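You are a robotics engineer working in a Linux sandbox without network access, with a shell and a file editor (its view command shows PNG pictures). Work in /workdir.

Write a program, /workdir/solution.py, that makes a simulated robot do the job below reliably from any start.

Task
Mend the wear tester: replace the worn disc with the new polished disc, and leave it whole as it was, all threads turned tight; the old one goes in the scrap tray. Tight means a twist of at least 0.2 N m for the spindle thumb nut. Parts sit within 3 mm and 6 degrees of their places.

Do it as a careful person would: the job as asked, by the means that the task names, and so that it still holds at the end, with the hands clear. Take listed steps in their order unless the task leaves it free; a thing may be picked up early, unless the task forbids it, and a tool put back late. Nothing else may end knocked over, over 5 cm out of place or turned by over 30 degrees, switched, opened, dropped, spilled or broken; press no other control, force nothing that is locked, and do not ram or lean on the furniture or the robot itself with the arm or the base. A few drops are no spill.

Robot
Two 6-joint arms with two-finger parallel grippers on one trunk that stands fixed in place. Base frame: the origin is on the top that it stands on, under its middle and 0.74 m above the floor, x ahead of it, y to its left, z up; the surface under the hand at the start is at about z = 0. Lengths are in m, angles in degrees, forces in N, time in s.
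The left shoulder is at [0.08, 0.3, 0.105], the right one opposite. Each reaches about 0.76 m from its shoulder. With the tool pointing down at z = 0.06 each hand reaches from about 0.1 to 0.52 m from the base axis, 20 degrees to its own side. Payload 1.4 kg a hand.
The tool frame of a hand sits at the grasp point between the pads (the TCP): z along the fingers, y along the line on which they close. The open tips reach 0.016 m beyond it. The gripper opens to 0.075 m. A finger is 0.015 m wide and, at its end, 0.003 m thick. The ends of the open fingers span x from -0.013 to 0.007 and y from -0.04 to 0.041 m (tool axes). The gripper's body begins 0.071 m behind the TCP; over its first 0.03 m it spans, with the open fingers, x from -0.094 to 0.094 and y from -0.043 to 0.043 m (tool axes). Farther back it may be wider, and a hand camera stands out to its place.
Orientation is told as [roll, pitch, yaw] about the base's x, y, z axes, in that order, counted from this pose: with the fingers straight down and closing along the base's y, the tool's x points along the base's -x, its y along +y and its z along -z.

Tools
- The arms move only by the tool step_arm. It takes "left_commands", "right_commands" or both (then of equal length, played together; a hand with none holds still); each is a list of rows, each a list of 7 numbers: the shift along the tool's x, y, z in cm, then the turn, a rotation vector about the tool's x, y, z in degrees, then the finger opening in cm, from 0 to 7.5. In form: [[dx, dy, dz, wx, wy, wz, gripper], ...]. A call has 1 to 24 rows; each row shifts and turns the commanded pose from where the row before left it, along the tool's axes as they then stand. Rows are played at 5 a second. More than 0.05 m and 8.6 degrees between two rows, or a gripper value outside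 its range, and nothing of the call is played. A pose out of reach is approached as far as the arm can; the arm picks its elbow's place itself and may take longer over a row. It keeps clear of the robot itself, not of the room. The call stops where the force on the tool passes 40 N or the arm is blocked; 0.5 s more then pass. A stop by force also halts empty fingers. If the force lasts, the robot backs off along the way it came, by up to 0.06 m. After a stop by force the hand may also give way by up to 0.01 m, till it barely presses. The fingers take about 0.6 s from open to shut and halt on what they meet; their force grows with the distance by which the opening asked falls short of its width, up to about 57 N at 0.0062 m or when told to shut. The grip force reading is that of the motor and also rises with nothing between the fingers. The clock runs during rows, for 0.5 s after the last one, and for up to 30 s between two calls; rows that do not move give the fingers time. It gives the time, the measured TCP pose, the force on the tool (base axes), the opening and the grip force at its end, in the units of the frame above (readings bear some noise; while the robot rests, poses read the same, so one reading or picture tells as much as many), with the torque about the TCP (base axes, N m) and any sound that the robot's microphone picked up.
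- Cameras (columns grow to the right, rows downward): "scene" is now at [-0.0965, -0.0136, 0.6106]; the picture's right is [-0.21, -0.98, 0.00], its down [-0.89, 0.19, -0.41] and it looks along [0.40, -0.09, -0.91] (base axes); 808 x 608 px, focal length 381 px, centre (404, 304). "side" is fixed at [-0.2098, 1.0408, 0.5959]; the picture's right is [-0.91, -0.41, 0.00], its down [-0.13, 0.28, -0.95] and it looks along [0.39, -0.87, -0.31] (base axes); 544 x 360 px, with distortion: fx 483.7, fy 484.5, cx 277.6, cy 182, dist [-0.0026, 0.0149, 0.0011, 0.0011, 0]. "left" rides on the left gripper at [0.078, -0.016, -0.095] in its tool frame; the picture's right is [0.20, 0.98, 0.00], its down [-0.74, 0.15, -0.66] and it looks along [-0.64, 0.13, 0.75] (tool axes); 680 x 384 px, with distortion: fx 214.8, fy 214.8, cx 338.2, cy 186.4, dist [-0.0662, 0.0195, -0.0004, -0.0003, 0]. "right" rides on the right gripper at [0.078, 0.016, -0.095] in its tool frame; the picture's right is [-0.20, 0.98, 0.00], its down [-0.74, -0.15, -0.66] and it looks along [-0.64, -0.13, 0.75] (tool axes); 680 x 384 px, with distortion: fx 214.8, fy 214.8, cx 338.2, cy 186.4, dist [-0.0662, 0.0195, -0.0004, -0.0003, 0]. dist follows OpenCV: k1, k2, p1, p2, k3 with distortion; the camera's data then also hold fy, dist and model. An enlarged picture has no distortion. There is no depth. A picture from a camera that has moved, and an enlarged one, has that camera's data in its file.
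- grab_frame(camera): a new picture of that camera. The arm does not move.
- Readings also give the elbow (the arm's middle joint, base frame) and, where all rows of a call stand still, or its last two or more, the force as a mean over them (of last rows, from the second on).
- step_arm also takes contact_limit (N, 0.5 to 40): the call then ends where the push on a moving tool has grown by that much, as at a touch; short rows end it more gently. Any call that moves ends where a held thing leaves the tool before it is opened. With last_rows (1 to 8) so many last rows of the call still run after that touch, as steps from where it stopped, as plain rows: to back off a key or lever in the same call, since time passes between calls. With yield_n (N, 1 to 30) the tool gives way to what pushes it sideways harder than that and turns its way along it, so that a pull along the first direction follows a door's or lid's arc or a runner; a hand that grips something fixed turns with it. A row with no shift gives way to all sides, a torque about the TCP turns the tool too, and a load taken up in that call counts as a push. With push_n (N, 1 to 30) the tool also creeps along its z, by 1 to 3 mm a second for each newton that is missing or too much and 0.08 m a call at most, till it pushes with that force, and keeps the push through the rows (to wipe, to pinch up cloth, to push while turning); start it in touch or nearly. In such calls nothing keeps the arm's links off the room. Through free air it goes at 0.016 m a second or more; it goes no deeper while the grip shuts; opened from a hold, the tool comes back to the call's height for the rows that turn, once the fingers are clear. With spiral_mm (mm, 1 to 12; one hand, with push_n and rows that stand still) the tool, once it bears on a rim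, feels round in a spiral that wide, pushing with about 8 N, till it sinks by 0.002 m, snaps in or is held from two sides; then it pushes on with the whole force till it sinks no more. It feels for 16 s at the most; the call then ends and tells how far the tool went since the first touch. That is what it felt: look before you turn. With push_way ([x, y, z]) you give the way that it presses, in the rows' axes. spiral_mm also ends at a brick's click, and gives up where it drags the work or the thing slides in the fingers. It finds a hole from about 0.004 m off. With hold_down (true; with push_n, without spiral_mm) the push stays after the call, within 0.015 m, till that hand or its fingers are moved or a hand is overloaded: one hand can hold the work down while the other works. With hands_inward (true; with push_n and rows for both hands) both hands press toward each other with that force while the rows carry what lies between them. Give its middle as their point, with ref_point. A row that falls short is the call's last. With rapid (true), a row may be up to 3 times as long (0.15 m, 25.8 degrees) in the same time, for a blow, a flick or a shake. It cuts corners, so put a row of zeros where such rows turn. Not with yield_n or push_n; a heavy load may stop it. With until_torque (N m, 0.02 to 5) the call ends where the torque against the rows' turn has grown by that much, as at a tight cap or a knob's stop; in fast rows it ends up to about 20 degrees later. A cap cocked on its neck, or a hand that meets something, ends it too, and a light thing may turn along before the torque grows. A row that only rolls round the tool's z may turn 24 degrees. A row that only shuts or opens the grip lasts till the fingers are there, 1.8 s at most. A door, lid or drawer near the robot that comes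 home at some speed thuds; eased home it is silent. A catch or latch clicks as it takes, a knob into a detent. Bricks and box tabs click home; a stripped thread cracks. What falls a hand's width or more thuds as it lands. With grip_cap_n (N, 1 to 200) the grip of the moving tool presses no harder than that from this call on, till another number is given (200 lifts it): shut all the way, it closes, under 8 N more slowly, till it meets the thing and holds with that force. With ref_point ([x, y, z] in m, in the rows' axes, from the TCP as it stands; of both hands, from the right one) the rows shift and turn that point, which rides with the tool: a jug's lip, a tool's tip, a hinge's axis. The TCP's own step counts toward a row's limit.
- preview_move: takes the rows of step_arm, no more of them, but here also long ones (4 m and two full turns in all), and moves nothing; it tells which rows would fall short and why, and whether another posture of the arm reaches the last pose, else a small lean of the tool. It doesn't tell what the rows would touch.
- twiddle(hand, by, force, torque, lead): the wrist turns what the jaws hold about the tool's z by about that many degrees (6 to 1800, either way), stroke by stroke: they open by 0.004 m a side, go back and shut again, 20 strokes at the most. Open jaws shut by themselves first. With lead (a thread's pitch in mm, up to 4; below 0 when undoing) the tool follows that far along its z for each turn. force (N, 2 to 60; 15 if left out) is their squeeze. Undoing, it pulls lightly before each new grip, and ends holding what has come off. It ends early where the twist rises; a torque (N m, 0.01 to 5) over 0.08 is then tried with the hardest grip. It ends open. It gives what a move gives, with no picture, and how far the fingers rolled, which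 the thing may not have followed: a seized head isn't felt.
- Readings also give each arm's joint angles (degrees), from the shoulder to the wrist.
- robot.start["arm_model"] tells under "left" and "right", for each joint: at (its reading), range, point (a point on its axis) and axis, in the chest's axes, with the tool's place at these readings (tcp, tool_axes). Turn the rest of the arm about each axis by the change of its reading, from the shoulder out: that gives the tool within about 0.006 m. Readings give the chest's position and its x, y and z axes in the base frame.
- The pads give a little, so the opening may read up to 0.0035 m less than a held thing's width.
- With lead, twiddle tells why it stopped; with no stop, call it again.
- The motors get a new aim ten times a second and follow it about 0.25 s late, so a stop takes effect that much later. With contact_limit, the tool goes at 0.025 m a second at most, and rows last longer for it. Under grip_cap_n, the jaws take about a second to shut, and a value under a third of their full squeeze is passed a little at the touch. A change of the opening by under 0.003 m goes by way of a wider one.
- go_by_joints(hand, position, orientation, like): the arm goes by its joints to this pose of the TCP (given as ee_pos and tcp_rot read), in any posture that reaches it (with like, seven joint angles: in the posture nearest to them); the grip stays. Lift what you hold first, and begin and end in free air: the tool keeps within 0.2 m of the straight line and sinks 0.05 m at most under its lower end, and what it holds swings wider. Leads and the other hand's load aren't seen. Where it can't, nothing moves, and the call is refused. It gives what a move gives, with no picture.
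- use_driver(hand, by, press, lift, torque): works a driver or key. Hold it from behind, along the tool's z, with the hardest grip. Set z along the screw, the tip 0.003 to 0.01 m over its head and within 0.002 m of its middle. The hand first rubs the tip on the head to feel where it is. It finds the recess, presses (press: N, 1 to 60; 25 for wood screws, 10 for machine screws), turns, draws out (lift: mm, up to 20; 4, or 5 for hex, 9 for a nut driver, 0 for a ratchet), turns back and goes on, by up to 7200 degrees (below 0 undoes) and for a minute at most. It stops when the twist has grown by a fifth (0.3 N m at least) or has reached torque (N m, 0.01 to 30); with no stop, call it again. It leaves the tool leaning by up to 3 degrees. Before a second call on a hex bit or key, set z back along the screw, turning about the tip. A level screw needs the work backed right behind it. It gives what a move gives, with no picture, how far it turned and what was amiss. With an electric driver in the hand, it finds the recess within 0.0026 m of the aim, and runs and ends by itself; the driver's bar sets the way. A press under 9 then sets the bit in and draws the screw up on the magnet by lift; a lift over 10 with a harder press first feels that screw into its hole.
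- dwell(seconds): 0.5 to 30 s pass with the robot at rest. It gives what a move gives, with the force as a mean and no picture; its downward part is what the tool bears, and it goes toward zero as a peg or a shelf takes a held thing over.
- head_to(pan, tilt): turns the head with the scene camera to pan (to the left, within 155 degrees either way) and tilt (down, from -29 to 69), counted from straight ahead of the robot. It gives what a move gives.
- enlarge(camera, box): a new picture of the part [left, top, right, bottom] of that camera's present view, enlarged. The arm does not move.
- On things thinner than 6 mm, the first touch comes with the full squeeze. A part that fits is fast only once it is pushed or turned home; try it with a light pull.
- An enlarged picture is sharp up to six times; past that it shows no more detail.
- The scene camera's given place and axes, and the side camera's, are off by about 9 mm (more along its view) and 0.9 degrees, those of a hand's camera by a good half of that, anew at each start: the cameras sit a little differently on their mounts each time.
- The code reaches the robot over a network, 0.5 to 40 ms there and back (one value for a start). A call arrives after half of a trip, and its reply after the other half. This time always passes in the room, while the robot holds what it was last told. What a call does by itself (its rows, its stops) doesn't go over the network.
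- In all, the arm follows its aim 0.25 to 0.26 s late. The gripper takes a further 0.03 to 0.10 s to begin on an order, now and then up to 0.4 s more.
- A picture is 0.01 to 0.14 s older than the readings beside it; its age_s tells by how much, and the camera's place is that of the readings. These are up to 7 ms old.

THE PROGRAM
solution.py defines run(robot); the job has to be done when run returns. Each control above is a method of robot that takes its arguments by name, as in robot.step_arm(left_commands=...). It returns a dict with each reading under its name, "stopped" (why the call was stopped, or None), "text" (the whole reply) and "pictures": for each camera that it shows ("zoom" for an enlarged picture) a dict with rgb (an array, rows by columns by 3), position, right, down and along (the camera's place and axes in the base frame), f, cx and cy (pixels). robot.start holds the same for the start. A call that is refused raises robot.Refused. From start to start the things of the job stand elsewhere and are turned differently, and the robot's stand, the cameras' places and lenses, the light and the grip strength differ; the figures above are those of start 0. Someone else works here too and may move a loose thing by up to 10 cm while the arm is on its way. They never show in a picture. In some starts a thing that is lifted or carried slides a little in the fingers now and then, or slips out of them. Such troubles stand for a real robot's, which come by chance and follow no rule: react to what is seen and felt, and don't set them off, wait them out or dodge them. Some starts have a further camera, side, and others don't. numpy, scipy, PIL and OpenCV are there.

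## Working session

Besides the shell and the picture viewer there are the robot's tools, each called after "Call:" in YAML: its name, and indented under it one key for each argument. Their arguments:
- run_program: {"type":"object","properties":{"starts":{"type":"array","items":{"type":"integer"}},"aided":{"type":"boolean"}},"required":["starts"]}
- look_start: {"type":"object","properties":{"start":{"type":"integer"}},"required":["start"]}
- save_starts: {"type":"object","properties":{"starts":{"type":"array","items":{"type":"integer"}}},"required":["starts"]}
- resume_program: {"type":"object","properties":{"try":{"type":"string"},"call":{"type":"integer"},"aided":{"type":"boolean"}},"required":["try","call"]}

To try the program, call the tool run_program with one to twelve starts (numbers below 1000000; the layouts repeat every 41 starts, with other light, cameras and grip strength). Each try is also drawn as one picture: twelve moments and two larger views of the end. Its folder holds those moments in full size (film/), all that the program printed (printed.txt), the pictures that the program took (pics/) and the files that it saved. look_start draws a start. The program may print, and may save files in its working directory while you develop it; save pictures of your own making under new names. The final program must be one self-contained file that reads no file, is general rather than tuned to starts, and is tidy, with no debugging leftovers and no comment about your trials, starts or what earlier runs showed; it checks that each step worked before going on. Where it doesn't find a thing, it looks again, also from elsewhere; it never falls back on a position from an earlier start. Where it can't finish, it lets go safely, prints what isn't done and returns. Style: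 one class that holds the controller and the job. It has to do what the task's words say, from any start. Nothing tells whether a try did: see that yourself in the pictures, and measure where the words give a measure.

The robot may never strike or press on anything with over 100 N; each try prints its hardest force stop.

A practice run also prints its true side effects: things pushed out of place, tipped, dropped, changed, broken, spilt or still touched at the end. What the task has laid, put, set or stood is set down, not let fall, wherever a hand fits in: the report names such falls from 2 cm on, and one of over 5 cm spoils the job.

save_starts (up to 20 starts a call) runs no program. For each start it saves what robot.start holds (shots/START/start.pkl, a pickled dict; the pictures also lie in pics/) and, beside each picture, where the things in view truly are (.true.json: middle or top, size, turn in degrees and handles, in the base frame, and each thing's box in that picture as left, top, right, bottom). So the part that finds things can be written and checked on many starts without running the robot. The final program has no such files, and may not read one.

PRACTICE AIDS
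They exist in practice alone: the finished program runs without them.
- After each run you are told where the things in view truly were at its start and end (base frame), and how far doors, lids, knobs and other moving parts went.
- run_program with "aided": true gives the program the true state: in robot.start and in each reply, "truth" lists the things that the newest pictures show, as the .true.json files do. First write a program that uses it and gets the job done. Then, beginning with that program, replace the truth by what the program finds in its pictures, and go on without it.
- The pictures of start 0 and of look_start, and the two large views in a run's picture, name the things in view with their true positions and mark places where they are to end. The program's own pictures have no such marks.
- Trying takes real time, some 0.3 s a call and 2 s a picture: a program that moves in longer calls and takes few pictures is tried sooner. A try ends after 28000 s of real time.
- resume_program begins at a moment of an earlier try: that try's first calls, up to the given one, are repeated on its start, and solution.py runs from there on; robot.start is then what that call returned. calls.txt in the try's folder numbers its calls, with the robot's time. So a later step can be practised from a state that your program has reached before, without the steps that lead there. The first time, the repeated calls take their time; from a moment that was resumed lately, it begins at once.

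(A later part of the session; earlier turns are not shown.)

```bash
cd /workdir/dev; cat p3_vision.py
```

```text
# ---------------------------------------------------------------- fitting shapes to pictures

def make_view(picture, pose=None):
    """A picture with its lens; pose is the camera's (x right, y down, z along the view)."""
    if pose is None:
        axes = np.array([picture['right'], picture['down'], picture['along']]).T
        pose = shift(*picture['position'])
        pose[:3, :3] = Rotation.from_matrix(axes).as_matrix()
    rgb = np.asarray(picture['rgb'], np.float32)
    return NS(rgb=rgb, pose=pose, dist=picture.get('dist'), size=np.array(rgb.shape[1::-1]),
              f=np.array([picture['f'], picture.get('fy', picture['f'])]),
              c=np.array([picture['cx'], picture['cy']]) - 0.5)


def project(view, points):
    local = carry(inv(view.pose), points)
    xy = local[..., :2] / np.maximum(local[..., 2:], MM)
    if view.dist is not None:
        k1, k2, p1, p2, k3 = view.dist
        x, y = xy[..., 0], xy[..., 1]
        r2 = np.minimum(x * x + y * y, 6.0)
        gain = 1 + r2 * (k1 + r2 * (k2 + r2 * k3))
        xy = np.stack([x * gain + 2 * p1 * x * y + p2 * (r2 + 2 * x * x),
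                       y * gain + 2 * p2 * x * y + p1 * (r2 + 2 * y * y)], -1)
    return xy * view.f + view.c


def in_picture(view, pixels, margin=0.0):
    return np.all((pixels >= margin) & (pixels <= view.size - 1 - margin), -1)


def magnification(view, points):
    """Pixels a metre at these points."""
    return view.f[0] / np.median(np.linalg.norm(points - view.pose[:3, 3], axis=-1))


def back_project(view, pixels, height):
    """Where the rays through these pixels meet a level plane."""
    xy = (np.asarray(pixels, float).reshape(-1, 2) - view.c) / view.f
    if view.dist is not None:
        xy = cv2.undistortPoints(xy[:, None], np.eye(3), np.array(view.dist, float))[:, 0]
    rays = np.c_[xy, np.ones(len(xy))] @ view.pose[:3, :3].T
    eye = view.pose[:3, 3]
    return eye + rays * ((height - eye[2]) / np.minimum(rays[:, 2], -1e-6))[:, None]


def sample(image, pixels):
    grid = np.asarray(pixels, np.float32).reshape(len(pixels), -1, 2)
    values = cv2.remap(image, grid, None, cv2.INTER_LINEAR, borderMode=cv2.BORDER_REPLICATE)
    return values.reshape(np.shape(pixels)[:-1] + image.shape[2:])


def cast(bodies, eye, points, grow=0.0):
    """For rays from the eye through the points: the first hit (1 = at the point) and its colour."""
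    first = np.full(len(points), np.inf)
    colour = np.full((len(points), 3), np.nan)
    for solids, T in bodies:
        origin = carry(inv(T), eye)
        rays = carry(inv(T), points) - origin
        for solid in solids:
            if solid.planes is None:
                continue
            slope = rays @ solid.planes[:, :3].T
            outside = solid.planes[:, :3] @ origin + solid.planes[:, 3] - grow
            t = -outside / np.where(np.abs(slope) < 1e-12, 1e-12, slope)
            entries = np.where(slope < 0, t, -np.inf)
            enter, leave = entries.max(1), np.where(slope < 0, np.inf, t).min(1)
            hit = (enter < leave) & (enter > 0) & (enter < first)
            facing_up = solid.planes[entries[hit].argmax(1), :3] @ T[2, :3]
            first[hit] = enter[hit]
            colour[hit] = np.outer(0.75 + 0.25 * np.maximum(facing_up, 0), solid.colour)
    return first, colour


def contours(bodies, eye, spacing):
    """Points and tangents along the bodies' edges and silhouettes, and each point's solid."""
    points, tangents, owners = [], [], []
    for solids, T in bodies:
        origin = carry(inv(T), eye)
        for solid in solids:
            lines, curves = list(solid.lines), []
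            if solid.barrel is not None:
                x, r0, r1, z0, z1 = solid.barrel
                away = origin[:2] - (x, 0)
                radius = r0 + (r1 - r0) * (origin[2] - z0) / (z1 - z0)
                spread = np.arccos(np.clip(radius / max(np.linalg.norm(away), 1e-9), -1, 1))
                for a in np.arctan2(away[1], away[0]) + np.array([spread, -spread]):
                    lines.append(np.array([(x + r * np.cos(a), r * np.sin(a), z) for r, z in ((r0, z0), (r1, z1))]))
            for a, b in lines:
                n = max(int(np.linalg.norm(b - a) / spacing + 0.37), 1)
                curves.append((a + np.outer((np.arange(n) + 0.75) / (n + 0.5), b - a), np.tile(unit(b - a), (n, 1))))
            for x, y, z, radius in solid.rings:
                n = max(int(2 * np.pi * radius / spacing + 0.37), 12)
                cos, sin = np.cos(np.arange(n) * 2 * np.pi / n), np.sin(np.arange(n) * 2 * np.pi / n)
                curves.append((np.c_[x + radius * cos, y + radius * sin, np.full(n, z)], np.c_[-sin, cos, 0 * cos]))
            for curve, tangent in curves:
                for side in (1, -1) if solid.wire else (1,):
                    outward = unit(np.cross(side * tangent, curve - origin))
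                    points.append(carry(T, curve + solid.wire * outward))
                    tangents.append(side * tangent @ T[:3, :3].T)
                    owners += [solid] * len(curve)
    return np.vstack(points), np.vstack(tangents), owners


def visible_edges(view, bodies, others, spacing):
    """Edge points of the bodies that this view shows, with the change of colour across each."""
    eye, scene = view.pose[:3, 3], bodies + others
    points, tangents, owners = contours(bodies, eye, spacing)
    ahead = (points - eye) @ view.pose[:3, 2] > 0.02
    index = np.flatnonzero(ahead & in_picture(view, project(view, points), 3))
    wire = np.array([owners[i].wire for i in index])
    clearance = (cast(scene, eye, points[index], -0.35 * MM)[0] - 1) * np.linalg.norm(points[index] - eye, axis=1)
    index = index[clearance > -2 * wire]
    points, across = points[index], unit(np.cross(tangents[index], points[index] - eye))
    pixels = project(view, points)
    along = unit(project(view, points + 0.1 * MM * tangents[index]) - pixels)
    normal = np.c_[-along[:, 1], along[:, 0]]
    normal *= np.sign(np.sum(normal * (project(view, points + MM * across) - pixels), 1))[:, None]
    (far_a, colour_a), (far_b, colour_b) = (cast(scene, eye, points + side * 0.8 * MM * across) for side in (-1, 1))
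    far_a, far_b = ((far - 1) * np.linalg.norm(points - eye, axis=1) for far in (far_a, far_b))
    keep = np.minimum(far_a, far_b) > -9 * MM
    for k, i in enumerate(index):
        if owners[i].wire:
            colour_a[k] = owners[i].colour
        elif owners[i].planes is None:
            colour_a[k] = np.nan
        elif owners[i].outline_only:
            keep[k] &= np.ptp(np.nan_to_num(unit(np.array([colour_a[k], colour_b[k]]))), axis=0).max() > 1e-6
    change = colour_b - colour_a
    keep &= ~(np.linalg.norm(change, axis=1) < 12)
    return NS(index=index[keep], points=points[keep], pixels=pixels[keep], normal=normal[keep],
              along=along[keep], change=unit(change[keep]), rough=np.array([owners[i].rough for i in index[keep]]))


def edge_strength(gradient, change):
    """How well colour gradients (edge, place, rgb) match the expected changes; 0 to 1."""
    size = np.linalg.norm(gradient, axis=-1)
    signed = np.sum(gradient * change[:, None], -1)
    signed = np.where(signed > 0.45 * size, signed, 0.0)
    strength = np.where(np.isnan(change[:, :1]), 0.6 * size, signed)
    return strength / (strength + 12.0)


def match_edges(view, edges, reach):
    """Pixel offset along each normal to the best picture edge, and that edge's strength."""
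    steps = np.arange(-reach - 3, reach + 3.01, 0.5)
    line = edges.pixels[:, None] + steps[:, None] * edges.normal[:, None]
    profile = sum(sample(view.rgb, line + k * edges.along[:, None]) for k in (-1.5, 0, 1.5)) / 3
    strength = edge_strength(2 * gaussian_filter1d(profile, 1.6, axis=1, order=1), edges.change)
    left, mid, right = strength[:, :-2], strength[:, 1:-1], strength[:, 2:]
    peaks = (mid > left) & (mid >= right) & (mid > 0.17) & (np.abs(steps[1:-1]) <= reach)
    merit = peaks * mid * np.exp(-0.5 * (steps[1:-1] / (0.7 * reach)) ** 2)
    rows, best = np.arange(len(merit)), merit.argmax(1)
    a, b, c = left[rows, best], mid[rows, best], right[rows, best]
    fine = np.clip(0.25 * (a - c) / np.minimum(a - 2 * b + c, -1e-9), -0.25, 0.25)
    return steps[1:-1][best] + fine, np.where(merit[rows, best] > 0, b, 0.0)


def likely_shifts(view, edges, reach, count):
    """The picture shifts, up to reach pixels, at which the expected edges show best."""
    pick = np.linspace(0, len(edges.pixels) - 1, min(len(edges.pixels), 260)).astype(int)
    step = max(reach / 16, 1.0)
    soft = cv2.GaussianBlur(view.rgb, (0, 0), step)
    span = np.arange(-reach, reach + 0.01, step)
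    grid = np.stack(np.meshgrid(span, span), -1).reshape(-1, 2)
    spots, reach_out = edges.pixels[pick, None] + grid, step * edges.normal[pick, None]
    gradient = (sample(soft, spots + reach_out) - sample(soft, spots - reach_out)) / 2
    score = edge_strength(gradient, edges.change[pick]).mean(0).reshape(len(span), -1)
    peaks = np.flatnonzero((score == maximum_filter(score, 5)) & (score > 0.75 * score.max()))
    return grid[peaks[np.argsort(-score.ravel()[peaks])][:count]]


def pixel_jacobian(view, points, pivot):
    """Pixels per small motion of the points, the motion given in the pivot's frame."""
    base = project(view, points)
    moved = [carry(pivot @ motion(1e-5 * e) @ inv(pivot), points) for e in np.eye(6)]
    return np.stack([(project(view, m) - base) / 1e-5 for m in moved], -1)


def fit_shapes(view, bodies, others, pivot, sigma, search, spacing, restarts=0):
    """Moves the bodies as one until their edges lie on those in the view.

    sigma is the expected error (3 shifts, 3 turns in the pivot's frame) and search the farthest
    that an edge may be off (m). A poor fit is tried again from as many scattered poses as restarts.
    Gives the motion, the share of edges found and their number.
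    """
    prior = np.diag(1 / np.square(sigma))

    def moved(d):
        D = pivot @ motion(d) @ inv(pivot)
        return D, [(solids, D @ T) for solids, T in bodies]

    def refine(d, reaches):
        for reach in reaches:
            D, now = moved(d)
            edges = visible_edges(view, now, others, spacing)
            if len(edges.points) == 0:
                return NS(d=d, motion=D, count=0, share=0.0, merit=0.0, evidence=0.0)
            scale = max(0.55 * MM * magnification(view, edges.points), 1.0)
            offset, strength = match_edges(view, edges, reach * scale)
            J = pixel_jacobian(view, edges.points, at(pivot, carry(D, pivot[:3, 3])))
            J, offset = np.einsum('ni,nij->nj', edges.normal, J) / np.sqrt(scale), offset / np.sqrt(scale)
            step = np.zeros(6)
            for width in np.array([1.6, 1.2, 0.9, 0.7, 0.7]) * reach:
                weight = strength * np.maximum(1 - ((offset - J @ step) / width) ** 2, 0) ** 2
                information = J.T @ (weight[:, None] * J) + prior
                step = np.linalg.solve(information, J.T @ (weight * offset) - prior @ d)
            d = np.r_[d[:3] + step[:3], rotvec(motion(step) @ motion(d))]
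        good = (strength > 0) & (np.abs(offset - J @ step) < np.maximum(edges.rough / (0.55 * MM) * np.sqrt(scale), 1))
        return NS(d=d, motion=moved(d)[0], count=int(good.sum()), share=good.mean(),
                  merit=weight.sum() / (len(good) + 20), evidence=weight.sum() - 0.2 * len(good))

    def attempt(d):
        edges, starts = visible_edges(view, moved(d)[1], others, spacing), [d]
        reach = search * magnification(view, edges.points) if len(edges.points) >= 8 else 0
        if reach > 4:
            J = pixel_jacobian(view, edges.points, pivot)
            gain = np.linalg.solve(np.einsum('nij,nik->jk', J, J) / len(J) + prior, J.mean(0).T)
            starts += [d + gain @ s for s in likely_shifts(view, edges, reach, 3) if np.abs(s).max() > 2]
        best = max((refine(start, (7, 5, 3.5)) for start in starts), key=lambda found: found.merit)
        return refine(best.d, (3, 2.5, 2))

    best = attempt(np.zeros(6))
    for d in np.random.default_rng(0).normal(0, 1.5, (restarts, 6)) * sigma:
        if best.share < 0.7:
            best = max(best, attempt(d), key=lambda found: found.evidence)
    return best
```

```bash
cd /workdir/dev; cat p4_things.py p5_arms.py
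```

```text
@lru_cache
def finger_solids(gap):
    """Both fingers in the tool frame, with the outline that the hand's own camera sees."""
    tip_in, tip_out, tip_far = (6.9, 0, 16), (6.85, 3.16, 14.2), (-5.75, 0, 15.8)
    bend, shoulder, root_far = (7.2, 7.6, -11.6), (7.2, 23.5, -49.6), (-49.4, 0, -44.5)
    middle = (-25.6, 0, -11.6)
    solids = []
    for side in (-1, 1):
        def place(*points):
            return [(x, side * (gap / MM / 2 + y), z) for x, y, z in points]
        solids += [solid(place(tip_in, tip_out, tip_far, bend, middle, (7.2, 0, -11.6), (-20, 7.6, -11.6)), DARK,
                         [place(tip_out, bend), place(tip_in, tip_far), place(tip_far, middle)]),
                   solid(place(bend, middle, (7.2, 0, -11.6), shoulder, root_far, (7.2, 0, -62), (7.2, 26, -62),
                               (-60, 0, -62), (-60, 22, -62)), DARK,
                         [place(bend, (7.2, 21.1, -43.9)), place(middle, (-42.3, 0, -34.6))])]
    return solids


GRIPPER_BODY = [block(-94, 8, -46, 46, -100, -67, DARK, edges=False), cylinder(32, -165, -100, DARK, -44, edges='')]
CAMERA_BODY = [block(8, 98, -40, 40, -125, -72, DARK, edges=False)]
BACKDROP = [block(-2000, 2000, -2000, 2000, 300, 320, PALE, edges=False),
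            block(-400, -380, -2000, 2000, -2000, 300, PALE, edges=False)]
TABLE = ([block(-2000, 2000, -2000, 2000, -20, 0, GREEN, edges=False)], np.eye(4))
POLE = (np.zeros(3), 0.6 * UP, 0.06)
FINGERTIP = np.array([1, 0, 16]) * MM
WIDE_OPEN, FINGER_ROOM = 75 * MM, 10 * MM
WAYPOINT = np.array([6, 0.025, 0.025, 6, 6, 6])  # a way's points lie this far apart, in an arm's polar terms
MOST_LAG = np.array([15 * MM] * 3 + [4 * DEG] * 3)


@lru_cache
def hand_cloud(gap):
    return np.vstack([surface_points(finger_solids(gap), 8 * MM), surface_points(GRIPPER_BODY + CAMERA_BODY, 0.02)])


def thing(solids, outline, height, colour, symmetry, **traits):
    """A thing with its origin on its foot. outline: (x0, x1, y0, y1) from above; symmetry: the turn that leaves
    it the same (0 if round)."""
    return NS(solids=solids, outline=np.array(outline) * MM, height=height * MM, colour=colour, symmetry=symmetry,
              spacing=np.clip((outline[1] - outline[0]) / 50, 1.2, 2.5) * MM, **{'waist': height / 2 * MM, **traits})


def loose_part(solids, size, colour, tips, leans, symmetry=0, waist=None, rests=(0, 90), sway=50):
    """A thing of a size (length, width, height) that is gripped across its width, with the fingertips at the
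    height tips and the tool leaning by one of leans, the best first. Its body's middle is at the height waist.
    It can rest at the tilts in rests, and falls back to them from as far as sway."""
    length, width, height = size
    return thing(solids, (-length / 2, length / 2, -width / 2, width / 2), height, colour, symmetry,
                 width=width * MM, waist=(waist or height / 2) * MM, tips=tips * MM, leans=leans,
                 rests=rests, sway=sway, reversible=waist is None)


def bore(radius, *levels, x=0.0):
    """The mouths of an upright hole."""
    return solid([], METAL, rings=[(x, 0, z, radius) for z in levels])


# The tester's frame: origin on the table under the spindle, x along the bridge toward the pin.
THINGS = {
    'tester': thing([block(-99.7, 119.7, -67, 56.7, 4.5, 44, WHITE, 4, 1.8),
                     solid([], DARK, rings=[(0, 0, 45.9, 38.5)], wire=1.9),
                     solid([], STRIPE, [[(-60, -66.8, 35.6), (80, -66.8, 35.6)]], wire=1.0),
                     cylinder(10.8, 44, 93, DARK, -72, 'foot side'), cylinder(10.8, 44, 93, DARK, 88, 'foot side'),
                     cylinder(4, 93, 109, METAL, -72, ''), cylinder(6, 93, 109, METAL, 88, ''),
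                     cylinder(20, 44, 58, METAL, edges=''), cylinder(4, 58, 82, METAL, edges='')],
                    (-100, 120, -67, 57), 44, WHITE, 360),
    'stand': thing([block(-42, 42, -42, 42, 2.4, 4.5, DARK, 2, 0.7), cylinder(20, 4.5, 16, DARK, edges='')],
                   (-42, 42, -42, 42), 16, DARK, 90),
    'tray': thing([block(-59, 59, -59, 59, 0, 4, RED, edges=False)]
                  + [block(*wall, 0, 27.5, RED, 0.5, 0.8) for a, b in ((-60, -54), (54, 60))
                     for wall in ((a, b, -60, 60), (-60, 60, a, b))], (-60, 60, -60, 60), 28, RED, 90),
    'bridge': loose_part([block(-94, 94, -14, 14, 0.3, 11.8, RED, 7), cylinder(10.7, 11.8, 24, BRASS, 15, 'foot side'),
                          bore(4.5, 0.3, 11.8, x=-80), bore(6.5, 0.3, 11.8, x=80), bore(5.6, 0.3, x=15)],
                         (188, 28, 24), RED, 1.5, (0, 5, 10), 360, waist=6, rests=(0, 90, 180)),
    'pin': loose_part([cone(4.9, 5, 0.8, 0, METAL), cylinder(4.9, 5, 58.6, METAL, edges='side'),
                       hexagon(21, 58.6, 69.8, DARK), cylinder(3.9, 69.8, 100, METAL, edges='side'),
                       cone(3.9, 100, 2.75, 102, METAL)], (24, 22, 102), DARK, 54, (), 60, waist=64, rests=(81,)),
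    'weight': loose_part([cylinder(24, 0, 24, YELLOW, bevel=0.8)], (48, 48, 24), YELLOW, 3, (20, 25, 30, 35)),
    'nut': loose_part([cylinder(12.9, 4.3, 15, BRASS, rough=0.6), cylinder(7.7, 0, 4.3, METAL, edges='foot side'),
                       bore(5, 15), bore(4.3, 0)], (26.6, 26.6, 15), BRASS, 4.5, (0,), waist=9.6, rests=(0, 90, 180), sway=20),
    'washer': loose_part([cylinder(14, 0, 8, BLUE, bevel=0.6), bore(4.5, 8)], (28, 28, 8), BLUE, 0.8, (0, 5, 10)),
    'worn disc': loose_part([cylinder(29, 0, 8, METAL, bevel=0.8), bore(4.7, 8)], (58, 58, 8), BROWN, -1,
                            (10, 17, 24, 30, 3)),
    'new disc': loose_part([cylinder(29, 0.6, 8.2, METAL, bevel=0.8), bore(4.4, 8)], (58, 58, 8), PALE, -3,
                           (8, 15, 0, 22, -10, -20, -30)),
}
BRIDGE = THINGS['bridge']

# (part, what it sits on): x and z of its seat, and the height at which it comes free (mm).
SEATS = {('weight', 'pin'): (0, 70, 102), ('pin', 'bridge'): (15, -27, 24), ('bridge', 'tester'): (8, 93, 109),
         ('nut', 'tester'): (0, 74, 83.5), ('washer', 'tester'): (0, 66, 83.5), ('worn disc', 'tester'): (0, 58, 83.5),
         ('new disc', 'tester'): (0, 58, 83.5), ('new disc', 'stand'): (0, 16, 24), ('worn disc', 'tray'): (0, 4, 28)}
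AS_FOUND = {'weight': 'pin', 'pin': 'bridge', 'bridge': 'tester', 'nut': 'tester', 'washer': 'tester',
            'worn disc': 'tester', 'new disc': 'stand'}
STEPS = [('weight', 'table'), ('bridge', 'table'), ('nut', 'table'), ('washer', 'table'), ('worn disc', 'tray'),
         ('new disc', 'tester'), ('washer', 'tester'), ('nut', 'tester'), ('bridge', 'tester'), ('weight', 'pin')]
PITCH, THREAD, NUT_OPENING = 1.25 * MM, 8 * MM, 56 * MM
PRESS = 16 * MM  # the most that the aim leads a load that is set down; the joints give about 1 N a millimetre
TIGHT = 0.45  # N m as read, which includes the joints' friction
LEVELS = np.array([0, 4, 44, 58, 66, 105]) * MM  # of the faces on which a dropped part can come to rest
TABLE_LEAN, MOST_LEAN = 38, 52  # of the tool: where its body would meet the table, and at the very most
# The pin stays in the bridge's bush. How far its tip is under the bridge, by what bears the bridge:
BUSH = SEATS['pin', 'bridge'][0] * MM
PIN_DROP = {'tester': 27 * MM, 'table': 0.0, 'hand': 34.6 * MM}


def seat(name, support):
    x, z, _ = SEATS[name, support]
    return shift(x * MM, 0, z * MM)


def engagement(name, support):
    """How far a part has to rise to come free of its support."""
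    _, z, free = SEATS.get((name, support), (0, 0, 0))
    return (free - z) * MM


def grip_on(part, lean, tips):
    """The tool's pose in a part's frame, heading along its x, the lowest fingertip at the height tips."""
    T = turn(y=-lean) @ FINGERS_DOWN
    return at(T, (tips + 6 * MM * np.sin(abs(lean) * DEG)) * UP - T[:3, :3] @ FINGERTIP)


def centred(part, held, planned):
    """A part's pose in the tool frame once the fingers have pushed it to their middle and squared it."""
    squared = turn(y=rotvec(held @ inv(planned))[1] / DEG) @ planned
    return at(squared, np.where([0, 1, 0], middle(part, planned), middle(part, held))) @ shift(z=-part.waist)


def middle(part, T):
    return carry(T, part.waist * UP)


def lowest(solids, T):
    return corners_of([(solids, T)])[:, 2].min()


def flipped(part, T):
    return T @ shift(z=part.height) @ turn(x=180)


def tipped(part, T, tilt):
    """T turned about the part's middle so that its axis leans this far from the vertical."""
    hinge, pivot = unit(np.cross(UP, T[:3, 2]) + 1e-9 * T[:3, 1]), middle(part, T)
    return shift(*pivot) @ turn(*(tilt - tilt_of(T)) * hinge) @ shift(*-pivot) @ T


def nearest_rest(part, T):
    """The tilt at which a part can rest that is near to its tilt at T, or None."""
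    tilt = min(tilt_of(T), 180 - tilt_of(T)) if part.reversible else tilt_of(T)
    return next((rest for rest in part.rests if abs(tilt - rest) < (4 if part is BRIDGE else 10)), None)


def bears(ground, centre, level):
    """Whether one of the ground bodies has a face at this level under the centre."""
    below, above = distance_to_bodies(np.array([[*centre[:2], level + z] for z in (-MM, 3 * MM)]), ground)
    return below < 5 * MM and abs(above - 3 * MM) < 1.5 * MM


def settled(part, T, ground):
    """The pose near T in which a part stands or lies on a level face of the ground bodies, if there is one."""
    if nearest_rest(part, T) is not None:
        T = tipped(part, T, nearest_rest(part, T))
    low = T[2, 3] if tilt_of(T) < 1 else lowest(part.solids, T)
    drops = [low - level for level in LEVELS if abs(low - level) < 10 * MM and bears(ground, middle(part, T), level)]
    return raised(T, -min(drops, key=abs, default=0.0))


def lies(part):
    """The ways in which a part may lie, as poses about its middle; the bridge's length stays along x."""
    if part is BRIDGE:
        ways = [turn(z=yaw) @ turn(x=roll) for yaw in (0, 180) for roll in range(0, 360, 45)]
    elif part is THINGS['pin']:
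        ways = [turn(z=yaw) @ turn(y=part.rests[0]) for yaw in range(0, 360, 12)]
    else:
        ways = [turn()] + [turn(z=yaw) @ turn(y=25) for yaw in range(0, 360, 90)]
        ways += [turn(z=yaw) @ turn(y=90) for yaw in range(0, 180, 30)]
        ways += [way @ turn(x=180) for way in ways if not part.reversible]
    return [way @ shift(z=-part.waist) for way in ways]


def grips_around(part, T):
    """Tool poses that take a part lying anyhow, across its width or its height, each with the width gripped."""
    if part is BRIDGE:
        closings = [(shift(-0.022, 0, part.waist) @ turn(x=roll), 2 * part.waist if roll % 180 else part.width)
                    for roll in range(0, 360, 90)]
    else:
        closings = [(shift(z=part.waist) @ turn(z=spin), part.width) for spin in range(0, 360, 15)]
        closings += [(shift(z=part.height / 2) @ turn(x=roll), part.height) for roll in (90, -90)]
    for local, width in closings:
        straight = T @ local
        y = straight[:3, 1].copy()
        if abs(y[2]) < 0.72 - 0.27 * (part is not BRIDGE) and width < WIDE_OPEN:
            z = unit(y * y[2] - UP)
            straight[:3, :3] = np.transpose([np.cross(y, z), y, z])
            for lean in np.linspace(-TABLE_LEAN, TABLE_LEAN, 9):
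                tool = straight @ turn(y=lean) @ shift(z=-7 * MM)
                yield raised(tool, max(lowest(part.solids, T) + MM - lowest(finger_solids(width), tool), 0)), width


def resting_grip(part, held):
    """How to set down a part that has the pose held in the tool frame: so that it comes to rest as nearly upright
    as the tool can lean. Gives the tool's pose over the spot, the part's tilt then and the tilt that it falls to."""
    if part.reversible and held[2, 2] > 0:
        held = flipped(part, held)
    hinge = unit(np.cross(held[2, :3] * (part is not BRIDGE, 1, 0) + (0, 1e-9, 0), -UP))
    for rest in part.rests:
        for off in sorted(range(-part.sway, part.sway + 1, 2), key=abs):
            T = turn(*(rest + off) * hinge)
            tool = shift(*-middle(part, T)[:2], -lowest(part.solids, T)) @ T @ inv(held)
            if tilt_of(tool) > 180 - MOST_LEAN and lowest(GRIPPER_BODY + CAMERA_BODY, tool) > 4 * MM:
                return NS(tool=tool, tilt=rest + off, rest=rest)
    raise RuntimeError('the part sits too badly in the fingers')

# ---------------------------------------------------------------- the arms

def arm_geometry(model, chest):
    """Link lengths and joint limits from the robot's own description of an arm."""
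    points, angles = np.array(model['point']) + chest, model['at']
    tool_z = np.array(model['tool_axes'][2])
    tcp = np.array(model['tcp']) + chest
    upper, fore = points[3] - points[1], points[4] - points[3]
    drop = (points[5] - points[4]) @ tool_z
    base = points[0] * (1, 1, 0)
    return NS(base=base, foot=(base + (0, -0.085, 0.01), base + (0, 0.085, 0.01), 0.07),
              shoulder=(np.hypot(*(points[1] - points[0])[:2]), points[1][2]),
              upper=np.linalg.norm(upper), fore=np.linalg.norm(fore), drop=drop,
              wrist=np.array(model['tool_axes']) @ (points[4] + drop * tool_z - tcp) * (1, 0, 1),
              crook=angles[1] + angles[3] - np.arctan2(np.hypot(*fore[:2]), fore[2]) / DEG,
              limits=np.array(model['range'])[[1, 3, 4]], roll=model['range'][6][1])


def posture(arm, T):
    """For a tool pose: the least room to a joint's end (degrees), the wrist's roll and the joints' places."""
    wrist = carry(T, arm.wrist)
    bearing = np.arctan2(*(wrist - arm.base)[1::-1])
    plane = turn(z=bearing / DEG)
    pitch, lean, roll = Rotation.from_matrix((inv(plane) @ T @ FINGERS_DOWN)[:3, :3]).as_euler('YXZ')
    outward = plane[:3, 0]
    shoulder = arm.base + arm.shoulder[0] * outward + arm.shoulder[1] * UP
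    knuckle = wrist + arm.drop * (np.sin(pitch) * outward + np.cos(pitch) * UP)
    reach = np.linalg.norm(knuckle - shoulder)
    if not abs(arm.upper - arm.fore) + 0.02 < reach < arm.upper + arm.fore - 0.004:
        return NS(room=-90.0, roll=roll / DEG, joints=np.array([shoulder, shoulder, knuckle, wrist]))
    slope = np.arctan2((knuckle - shoulder) @ outward, (knuckle - shoulder) @ UP)
    upper = slope - np.arccos((arm.upper ** 2 + reach ** 2 - arm.fore ** 2) / (2 * arm.upper * reach))
    fore = slope + np.arccos((arm.fore ** 2 + reach ** 2 - arm.upper ** 2) / (2 * arm.fore * reach))
    angles = np.array([upper / DEG, (fore - upper) / DEG + arm.crook, 180 + (pitch - fore) / DEG - arm.crook])
    room = min(*(angles - arm.limits[:, 0]), *(arm.limits[:, 1] - angles),
               80 - abs(lean) / DEG, arm.roll - abs(roll) / DEG)
    elbow = shoulder + arm.upper * (np.sin(upper) * outward + np.cos(upper) * UP)
    return NS(room=room, roll=roll / DEG, joints=np.array([shoulder, elbow, knuckle, wrist]))


def nominal_mount(hand):
    """The hand camera's pose in the tool frame, as built."""
    s = 1 if hand == 'right' else -1
    T = shift(0.078, 0.016 * s, -0.095)
    axes = [[-0.2048 * s, 0.9788, 0], [-0.7394, -0.1543 * s, -0.6554], [-0.6414, -0.1346 * s, 0.7553]]
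    T[:3, :3] = Rotation.from_matrix(np.transpose(axes)).as_matrix()
    return T


def polar(arm, T):
    """A tool pose as bearing, radius and height about the arm's base, then pitch, side lean and roll."""
    x, y, z = T[:3, 3] - arm.base
    bearing = np.arctan2(y, x) / DEG
    angles = Rotation.from_matrix((turn(z=-bearing) @ T @ FINGERS_DOWN)[:3, :3]).as_euler('YXZ', degrees=True)
    return np.r_[bearing, np.hypot(x, y), z, angles]


def from_polar(arm, q):
    return (shift(*arm.base) @ turn(z=q[0]) @ shift(q[1], 0, q[2]) @ turn(y=q[3]) @ turn(x=q[4]) @ turn(z=q[5])
            @ FINGERS_DOWN)
```

```bash
cd /workdir/dev; cat p6_table.py; cat hook.py
```

```text
# ---------------------------------------------------------------- the table seen from above

CELL = 4 * MM
GRID = np.stack(np.meshgrid(np.arange(-0.2, 0.8, CELL), np.arange(-0.9, 0.8, CELL), [0.0], indexing='ij'), -1)[:, :, 0]


def cell_values(field, points):
    index = np.clip(((points[..., :2] - GRID[0, 0, :2]) / CELL).round().astype(int), 0, np.array(field.shape) - 1)
    return field[index[..., 0], index[..., 1]]


def likeness(colours, colour):
    """1 for this colour in brighter or dimmer light, toward 0 for others."""
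    ratio = np.log((colours + 20.0) / (np.array(colour) + 20.0))
    light = ratio.mean(-1)
    tolerance = 0.085 if colour is GREEN else 0.13 + 0.15 * np.ptp(np.log(colour))
    return np.exp(-np.sum((ratio - light[..., None]) ** 2, -1) / tolerance ** 2 - (light / 0.7) ** 2)


def colour_match(view, body, others):
    """How well the picture shows the body's colours, from 0 to 1: the least of its coloured solids in sight."""
    (solids, T), eye, matches = body, view.pose[:3, 3], [1.0]
    for solid in (solid for solid in solids if not np.isnan(solid.colour[0])):
        points = surface_points([solid], 4 * MM)
        points = carry(T, points + 0.3 * (points.mean(0) - points))
        pixels = project(view, points)
        seen = in_picture(view, pixels) & (cast([([solid], T)], eye, points)[0] <= cast([body] + others, eye, points)[0])
        matches.append((likeness(sample(view.rgb, pixels)[seen], solid.colour).sum() + 0.01 * len(seen))
                       / (seen.sum() + 0.1 * len(seen)))
    return min(matches)


def outline_mask(view, clouds):
    """The pixels covered by the convex hulls of these point clouds."""
    mask = np.zeros(view.size[::-1], np.uint8)
    for cloud in clouds:
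        cloud = cloud[(cloud - view.pose[:3, 3]) @ view.pose[:3, 2] > 0.01]
        if len(cloud):
            pixels = np.clip(project(view, cloud), -3000, 3000).round().astype(np.int32)
            cv2.fillConvexPoly(mask, cv2.convexHull(pixels), 1)
    return mask


def in_sight(view, hidden, height):
    """For each cell of a level plane, its pixel and whether the view shows it."""
    pixels = project(view, GRID + height * UP)
    ahead = (GRID - view.pose[:3, 3]) @ view.pose[:3, 2] > 0.05
    return pixels, ahead & in_picture(view, pixels) & (sample(hidden, pixels) == 0)


def white_balance(view, hidden):
    """The gains that give the table its own green."""
    pixels, seen = in_sight(view, hidden, 0.0)
    near = seen & (np.abs(GRID[..., 0] - 0.2) < 0.2) & (np.abs(GRID[..., 1] + 0.1) < 0.4)
    return GREEN / np.median(sample(view.rgb, pixels)[near], axis=0) if near.any() else np.ones(3)


def top_view(view, hidden, height):
    """The colours on a level plane, cell by cell, and which cells are in sight."""
    pixels, seen = in_sight(view, hidden, height)
    return sample(view.rgb, pixels) * white_balance(view, hidden), seen


def likely_places(view, hidden, thing, count):
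    """Poses on the table where something of this thing's colour and outline stands free."""
    colours, seen = top_view(view, hidden, thing.height / 2)
    bare = likeness(colours, GREEN)
    inside = np.where(seen, (likeness(colours, thing.colour) + 1 - bare) / 2, 0.35).astype(np.float32)
    around = np.where(seen, bare, 0.5).astype(np.float32)
    centre, half = thing.outline.reshape(2, 2).mean(1), np.ptp(thing.outline.reshape(2, 2), axis=1) / 2
    rim = 4 * MM + min(thing.height, 0.05) / 3
    n = int((np.linalg.norm(half) + 2 * rim + 0.02) / CELL)
    offsets = np.stack(np.meshgrid(*[np.arange(-n, n + 1) * CELL] * 2, indexing='ij'), -1)
    yaws, scores = np.arange(0, min(thing.symmetry, 180) or 1, 7.5), []
    for yaw in yaws:
        local = offsets @ turn(z=yaw)[:2, :2]
        out = (np.abs(local) - half).max(-1) if thing.symmetry else np.linalg.norm(local, axis=-1) - half[0]
        core, ring = (out < 0).astype(np.float32), ((out > rim) & (out < rim + 14 * MM)).astype(np.float32)
        freedom = np.maximum(cv2.filter2D(around, -1, ring / ring.sum()), 0)
        scores.append(cv2.filter2D(inside, -1, core / core.sum()) * freedom ** 0.7)
    score = np.max(scores, 0)
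    peaks = np.argwhere((score == maximum_filter(score, 11)) & (score > max(0.3, 0.7 * score.max())))
    places = []
    for i, j in sorted(peaks, key=lambda peak: -score[tuple(peak)])[:count]:
        yaw = yaws[np.argmax([s[i, j] for s in scores])]
        places += [shift(*GRID[i, j]) @ turn(z=yaw + flip) @ shift(*-centre)
                   for flip in ((0, 180) if thing.symmetry == 360 else (0,))]
    return places


def zoom_box(view, points, most=5.0):
    """A box of the picture's own shape around these points."""
    pixels = np.clip(project(view, points), 0, view.size)
    scale = np.clip((np.ptp(pixels, axis=0) / view.size).max(), 1 / most, 1.0)
    corner = np.clip((pixels.min(0) + pixels.max(0) - scale * view.size) / 2, 0, (1 - scale) * view.size)
    return [int(round(v)) for v in (*corner, *(corner + scale * view.size))]


def padded(points, margin):
    return np.vstack([points + sign * margin * axis for axis in np.eye(3) for sign in (-1, 1)])


def sightings(view, earlier, hidden, part, near):
    """Pixels where something of this part's size and colour shows, the likeliest first. It has to be absent
    from the earlier pictures or, with none, to differ from the table."""
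    def soft(rgb):
        return np.log(cv2.GaussianBlur(rgb, (0, 0), 1.0) + 20)

    colours = view.rgb * white_balance(view, hidden)
    novelty = 1 - likeness(colours, GREEN)
    if earlier:
        changes = [soft(view.rgb) - soft(rgb) for rgb in earlier]
        novelty = np.min([np.linalg.norm(d - 0.7 * d.mean(-1, keepdims=True), axis=-1) for d in changes], 0) / 0.2
    shiny = np.isnan(part.solids[0].colour[0])
    score = np.minimum(novelty, 1) * (hidden == 0) * (0.1 + shiny + likeness(colours, part.colour))
    length, width = magnification(view, near) * 2 * part.outline[[1, 3]]
    score = cv2.GaussianBlur(score.astype(np.float32), (0, 0), 0.3 * width)
    peaks = np.argwhere((score == maximum_filter(score, int(length))) & (score > 0.2 * score.max()))
    far = np.linalg.norm((back_project(view, peaks[:, ::-1], 0.02) - near)[:, :2], axis=1)
    return peaks[np.argsort(-score[tuple(peaks.T)] / (1 + (far / 0.25) ** 2)), ::-1].astype(float)


def round_poses(view, pixel, part, ground):
    """The poses in which a round part that shows at this pixel is borne by one of the ground bodies."""
    for way in lies(part):
        for level in LEVELS:
            centre = back_project(view, pixel, level - lowest(part.solids, way))[0]
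            if bears(ground, centre, level):
                yield shift(*centre) @ way


def bridge_poses(view, pixel, hidden, ground):
    """The poses, level or sloping, in which the bridge touches the ground bodies and fills the red patch at this pixel."""
    red = (likeness(view.rgb * white_balance(view, hidden), RED) > 0.3) & (hidden == 0)
    size = int(0.03 * magnification(view, back_project(view, pixel, 0.05))) | 1
    patches = cv2.connectedComponents(cv2.dilate(red.astype(np.uint8), np.ones((size, size))))[1]
    patch = np.argwhere(red & (patches == patches[int(pixel[1]), int(pixel[0])]))[:, ::-1]
    if len(patch) < 30:
        return
    points = back_project(view, patch, 0.05)
    along = points @ np.linalg.eigh(np.cov(points.T))[1][:, -1]
    ends = [patch[side > np.percentile(side, 99.5) - 8 * MM].mean(0) for side in (along, -along)]
    for a, b in product(*[[back_project(view, end, height)[0] for height in (0.01, 0.05, 0.1)] for end in ends]):
        (x, y, z), length = b - a, np.linalg.norm(b - a)
        frame = shift(*(a + b) / 2) @ turn(z=np.arctan2(y, x) / DEG) @ turn(y=-np.arcsin(z / length) / DEG)
        gap = distance_to_bodies(np.linspace(a, b, 20), ground).min()
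        if abs(length - 2 * BRIDGE.outline[1] + 0.01) < 0.02 and -0.015 < gap < 0.025:
            yield from (frame @ way for way in lies(BRIDGE))


# ================================================================ DEV HOOK (not in the final program)
import pickle as _pk, time as _tm, traceback as _tb, sys as _sys


class _Spy:
    def __init__(s, r): s._r = r; s.n = 0; s.start = r.start; s.Refused = r.Refused; s.truth = {t['name']: t for t in r.start.get('truth', [])}; s.last = r.start; s.t = 0
    def __getattr__(s, k):
        f = getattr(s._r, k)
        def g(**kw):
            rep = f(**kw); s.n += 1
            for t in rep.get('truth', []): s.truth[t['name']] = t
            if 'time_s' in rep: s.t = rep['time_s']
            if 'right_ee_pos' in rep: s.last = rep
            ex = {a: b for a, b in rep.items() if not a.startswith(('left_', 'right_', 'chest', 'head', 'time', 'text', 'truth', 'pictures', 'stopped', 'right joints', 'left joints'))}
            if k in ('step_arm', 'twiddle', 'dwell') and (rep.get('stopped') or ex or k != 'step_arm'):
                h = kw.get('hand') or ('left' if 'left_commands' in kw else 'right')
                _log(f"  #{s.n} {k} {({a: b for a, b in kw.items() if 'commands' not in a})} STOP {rep.get('stopped')} {ex} F{rep[h + '_force']} M{rep[h + '_ft_torque']} gap {rep[h + '_finger_gap']}")
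            return rep
        return g


_lines = []
_TN = {'tester': 'wear tester base', 'worn disc': 'worn disc', 'new disc': 'polished disc', 'washer': 'clamp washer', 'nut': 'spindle thumb nut', 'bridge': 'pin bridge', 'pin': 'wear pin', 'weight': 'pin weight', 'tray': 'scrap tray', 'stand': 'disc stand'}
def _log(t): _lines.append(t)
def _pv(h, T): return np.round(polar(h.arm, T) * (1, 1e3, 1e3, 1, 1, 1)).astype(int)
def _v(d): return '[%s|%s]' % (' '.join('%.1f' % x for x in np.asarray(d[:3]) * 1e3), ' '.join('%.1f' % x for x in np.asarray(d[3:]) / DEG))


class Dev(WearTesterRepair):
    fits = []; target = None
    def names(s, bodies):
        out = []
        for solids, T in bodies:
            n = [k for k, t in THINGS.items() if t.solids is solids]
            out.append((n[0] if n else 'TABLE' if solids is TABLE[0] else [h.gap for h in s.hands if solids[0] is finger_solids(h.gap)[0]][0], T))
        return out
    def picture(s, camera, box=None):
        p = super().picture(camera, box); s.picno = (s.robot.n, camera if box is None else 'zoom', camera); return p
    def fit(s, view, bodies, others, pivot, sigma, search, spacing):
        f = super().fit(view, bodies, others, pivot, sigma, search, spacing); who = _sys._getframe(1).f_code.co_name
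        b = s.names(bodies)
        s.fits.append(dict(pic=s.picno, who=who, pose=view.pose, bodies=b, others=s.names(others), pivot=pivot, sigma=sigma, search=search, spacing=spacing, motion=f.motion, share=f.share, count=f.count, reads={h.name: h.read for h in s.hands}, truth=dict(s.robot.truth)))
        _log(f'  #{s.picno[0]} fit{len(s.fits) - 1} {who} {[n for n, _ in b if isinstance(n, str)][-2:]} d{_v(f.d)} share {f.share:.2f} n {f.count} merit {f.merit:.2f} ev {f.evidence:.0f}')
        return f
    def descend(s, hand, goal, *a, **k):
        n = s.robot.n; m = super().descend(hand, goal, *a, **k)
        _log(f"  #{s.robot.n} descend z {goal[2, 3] * 1e3:.1f} calls {s.robot.n - n} miss{_v(m)} trim{_v(hand.trim)} F{s.robot.last[hand.name + '_force']}"); return m
    def touch_down(s, hand, goal, *a):
        h = super().touch_down(hand, goal, *a); _log(f'  #{s.robot.n} touch high {h * 1e3:.1f} off{_v(difference(s.pose(hand), goal))}'); return h
    def set_fingers(s, hand, o):
        super().set_fingers(hand, o); _log(f"  #{s.robot.n} fingers {o * 1e3:.0f} gap {hand.gap * 1e3:.1f} force {s.robot.last[hand.name + '_grasp_force']} F{s.robot.last[hand.name + '_force']}")
    def travel(s, hand, goal):
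        t = _tm.process_time(); super().travel(hand, goal); _log(f'  #{s.robot.n} travel {hand.name} {np.round(polar(hand.arm, goal) * (1, 1e3, 1e3, 1, 1, 1)).astype(int)} cpu {_tm.process_time() - t:.1f}')
    def look_at(s, hand, name, search=0.006):
        r = super().look_at(hand, name, search); tr = s.robot.truth
        if hand.holds and search < 0.01 and s.root(name) == 'tester' and _TN[hand.holds] in tr:
            B = s.where('tester'); b = tr[_TN['tester']]; TB = shift(*b['centre']) @ turn(z=b['yaw']) @ shift(-.010, .00515, -.0545)
            t = carry(inv(TB), tr[_TN[hand.holds]]['centre']); m = carry(inv(B) @ s.where(hand.holds), [0, 0, THINGS[hand.holds].height / 2])
            _log(f"    load est-true {np.round((m - t) * 1e3, 1)} tilt {tilt_of(s.where(hand.holds)):.1f}/{tr[_TN[hand.holds]]['tilt']}".replace('    ', '  ~'))
        return r
    def plan_rescue(s, name):
        return super().plan_rescue(name)
    def plan(s, name, target):
        t = _tm.process_time(); p = super().plan(name, target)
        if _sys._getframe(1).f_code.co_name == 'transfer':
            if p.merit < -1e3: _log('  plan none'); return p
            d = resting_grip(THINGS[name], inv(p.grasp))
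            _log(f'  plan merit {p.merit:.1f} {p.hand.name} {_pv(p.hand, s.where(name) @ p.grasp)} w {p.width * 1e3:.0f} down {d.tilt}->{d.rest} cpu {_tm.process_time() - t:.1f}')
        return p
    def parking(s, hand, name, down):
        t = _tm.process_time(); g = super().parking(hand, name, down); _log(f'  parking {_pv(hand, g)} {down.tilt}->{down.rest} cpu {_tm.process_time() - t:.1f}'); return g
    def cmp(s, name):
        t = s.robot.truth.get(_TN[name], {}); T = s.where(name)
        return f"{name} {s.places[name][0]} mid {np.round(middle(THINGS[name], T), 3)} tilt {tilt_of(T):.0f} yaw {yaw_of(T):.0f} | truth {t.get('centre')} tilt {t.get('tilt')} yaw {t.get('yaw')}"
    def examine(s, name):
        _log(f'  #{s.robot.n} examine {s.cmp(name)}'); r = super().examine(name); _log(f'  #{s.robot.n} examined ' + ('None' if r is None else f'mid {np.round(middle(THINGS[name], r), 3)} tilt {tilt_of(r):.0f} yaw {yaw_of(r):.0f} | ' + s.cmp(name).split('|')[1])); return r
    def identify(s, name, view, guesses, *a, **kw):
        n = len(_lines); k = len(s.fits); t = _tm.process_time(); r = super().identify(name, view, guesses, *a, **kw)
        L = sorted(zip(_lines[n:], s.fits[k:]), key=lambda l: -float(l[0].split()[-1])); del _lines[n:]
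        for l, f in L[:3]: _log(l + ' tilt %.0f z %.0f' % (tilt_of(f['motion'] @ f['bodies'][0][1]), 1e3 * lowest(THINGS[name].solids, f['motion'] @ f['bodies'][0][1])))
        if len(guesses) > 1: _log(f'  identify {len(guesses)} guesses cpu {_tm.process_time() - t:.1f}')
        return r
    def follow(s, hand, aims, pace=8 * MM, rest=1, **o):
        key = hand.holds, s.target
        if hand.holds and aims and DROPS.get(key) is not None and _sys._getframe(3).f_code.co_name in ('pick', 'travel'):
            DROPS[key] -= np.sum(np.linalg.norm(np.diff([hand.aim[:3, 3]] + [a[:3, 3] for a in aims], axis=0), axis=1))
            if DROPS[key] < 0:
                left = DROPS.pop(key); pts = [hand.aim] + list(aims); k = len(pts) - 1
                while True:
                    d = np.linalg.norm(pts[k][:3, 3] - pts[k - 1][:3, 3])
                    if d + left >= 0: break
                    left += d; k -= 1
                super().follow(hand, pts[1:k] + [blend(pts[k - 1], pts[k], (d + left) / d)], pace, 0)
                _log(f'!! TEST DROP {key} #{s.robot.n}'); s.play(hand, [[0.] * 6 + [min(hand.gap * 100 + 1.2, 7.5)]] * 4 + [[0.] * 7] * 4); s.check_hold(hand)
        return super().follow(hand, aims, pace, rest, **o)
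    def back_off(s):
        _log(f'!! back off #{s.robot.n}')
        try: super().back_off()
        except RuntimeError as e: _log(f'!! #{s.robot.n} {e}'); raise
    def find(s, name):
        try: super().find(name)
        finally:
            _log(f"  #{s.robot.n} found {s.cmp(name)}")
    def roll(s, hand, aims):
        super().roll(hand, aims)
        if len(aims) == 1: _log(f'  #{s.robot.n} twist {hand.twist}')
    def roll_back(s, hand, stroke, height):
        a = stroke.aims[0]; super().roll_back(hand, stroke, height); _log(f'  #{s.robot.n} back miss{_v(difference(stroke.aims[0], a))}')
    def comes_up(s, hand, level):
        z = hand.read[2, 3]; r = super().comes_up(hand, level); _log(f'  #{s.robot.n} pull {r} {(hand.read[2, 3] - z) * 1e3:.1f}'); return r
    def transfer(s, name, target):
        if name == 'pin' and s.is_at(name, target): return
        if name != 'pin': s.stepno = STEPS.index((name, target))
        _log(f'== {name} -> {target} #{s.robot.n} t={s.robot.t}')
        _pk.dump(({k: v for k, v in vars(s).items() if k != 'robot'}, STEPS.index((name, target)) if name != 'pin' else s.stepno), open(f'state_{s.robot.n}.pkl', 'wb'))
        if (name, target) == STOP_AT: raise SystemExit
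        s.target = target if name != 'pin' else s.target
        try: return super().transfer(name, target)
        except RuntimeError as e: _log(f'!! #{s.robot.n} {e}'); raise


RESUME, STOP_AT, DROPS, PLAN = None, None, {}, {}
def _layout(robot):
    import json
    c = [t['centre'] for t in robot.start.get('truth', []) if t['name'] == 'wear tester base']
    L = json.load(open('/workdir/dev/layouts.json'))
    return int(min(L, key=lambda k: np.linalg.norm(np.subtract(L[k], c[0])))) if c else None


def run(robot):
    spy = _Spy(robot); k = 0
    global STOP_AT
    if PLAN:
        p = dict(PLAN.get(_layout(robot), {})); last = p.pop('stop', None); DROPS.clear(); DROPS.update({STEPS[k]: v * MM for k, v in p.items()})
        STOP_AT = STEPS[last] if last else None
    if RESUME:
        job = Dev.__new__(Dev); st, k = _pk.load(open(RESUME, 'rb')); vars(job).update(st); job.robot = spy; job.note(robot.start); spy.n = int(RESUME.split('_')[-1][:-4])
    else: job = Dev(spy)
    Dev.fits = []; del _lines[:]
    try: job.run(STEPS[k:])
    except SystemExit: pass
    except Exception: _log(_tb.format_exc()[-900:]); print(_tb.format_exc().splitlines()[-1])
    open('log.txt', 'w').write('\n'.join(_lines) + '\n'); _pk.dump(job.fits, open('fits.pkl', 'wb'))
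    print('calls', spy.n, 't', spy.t, 'cpu %.0f' % _tm.process_time())
```

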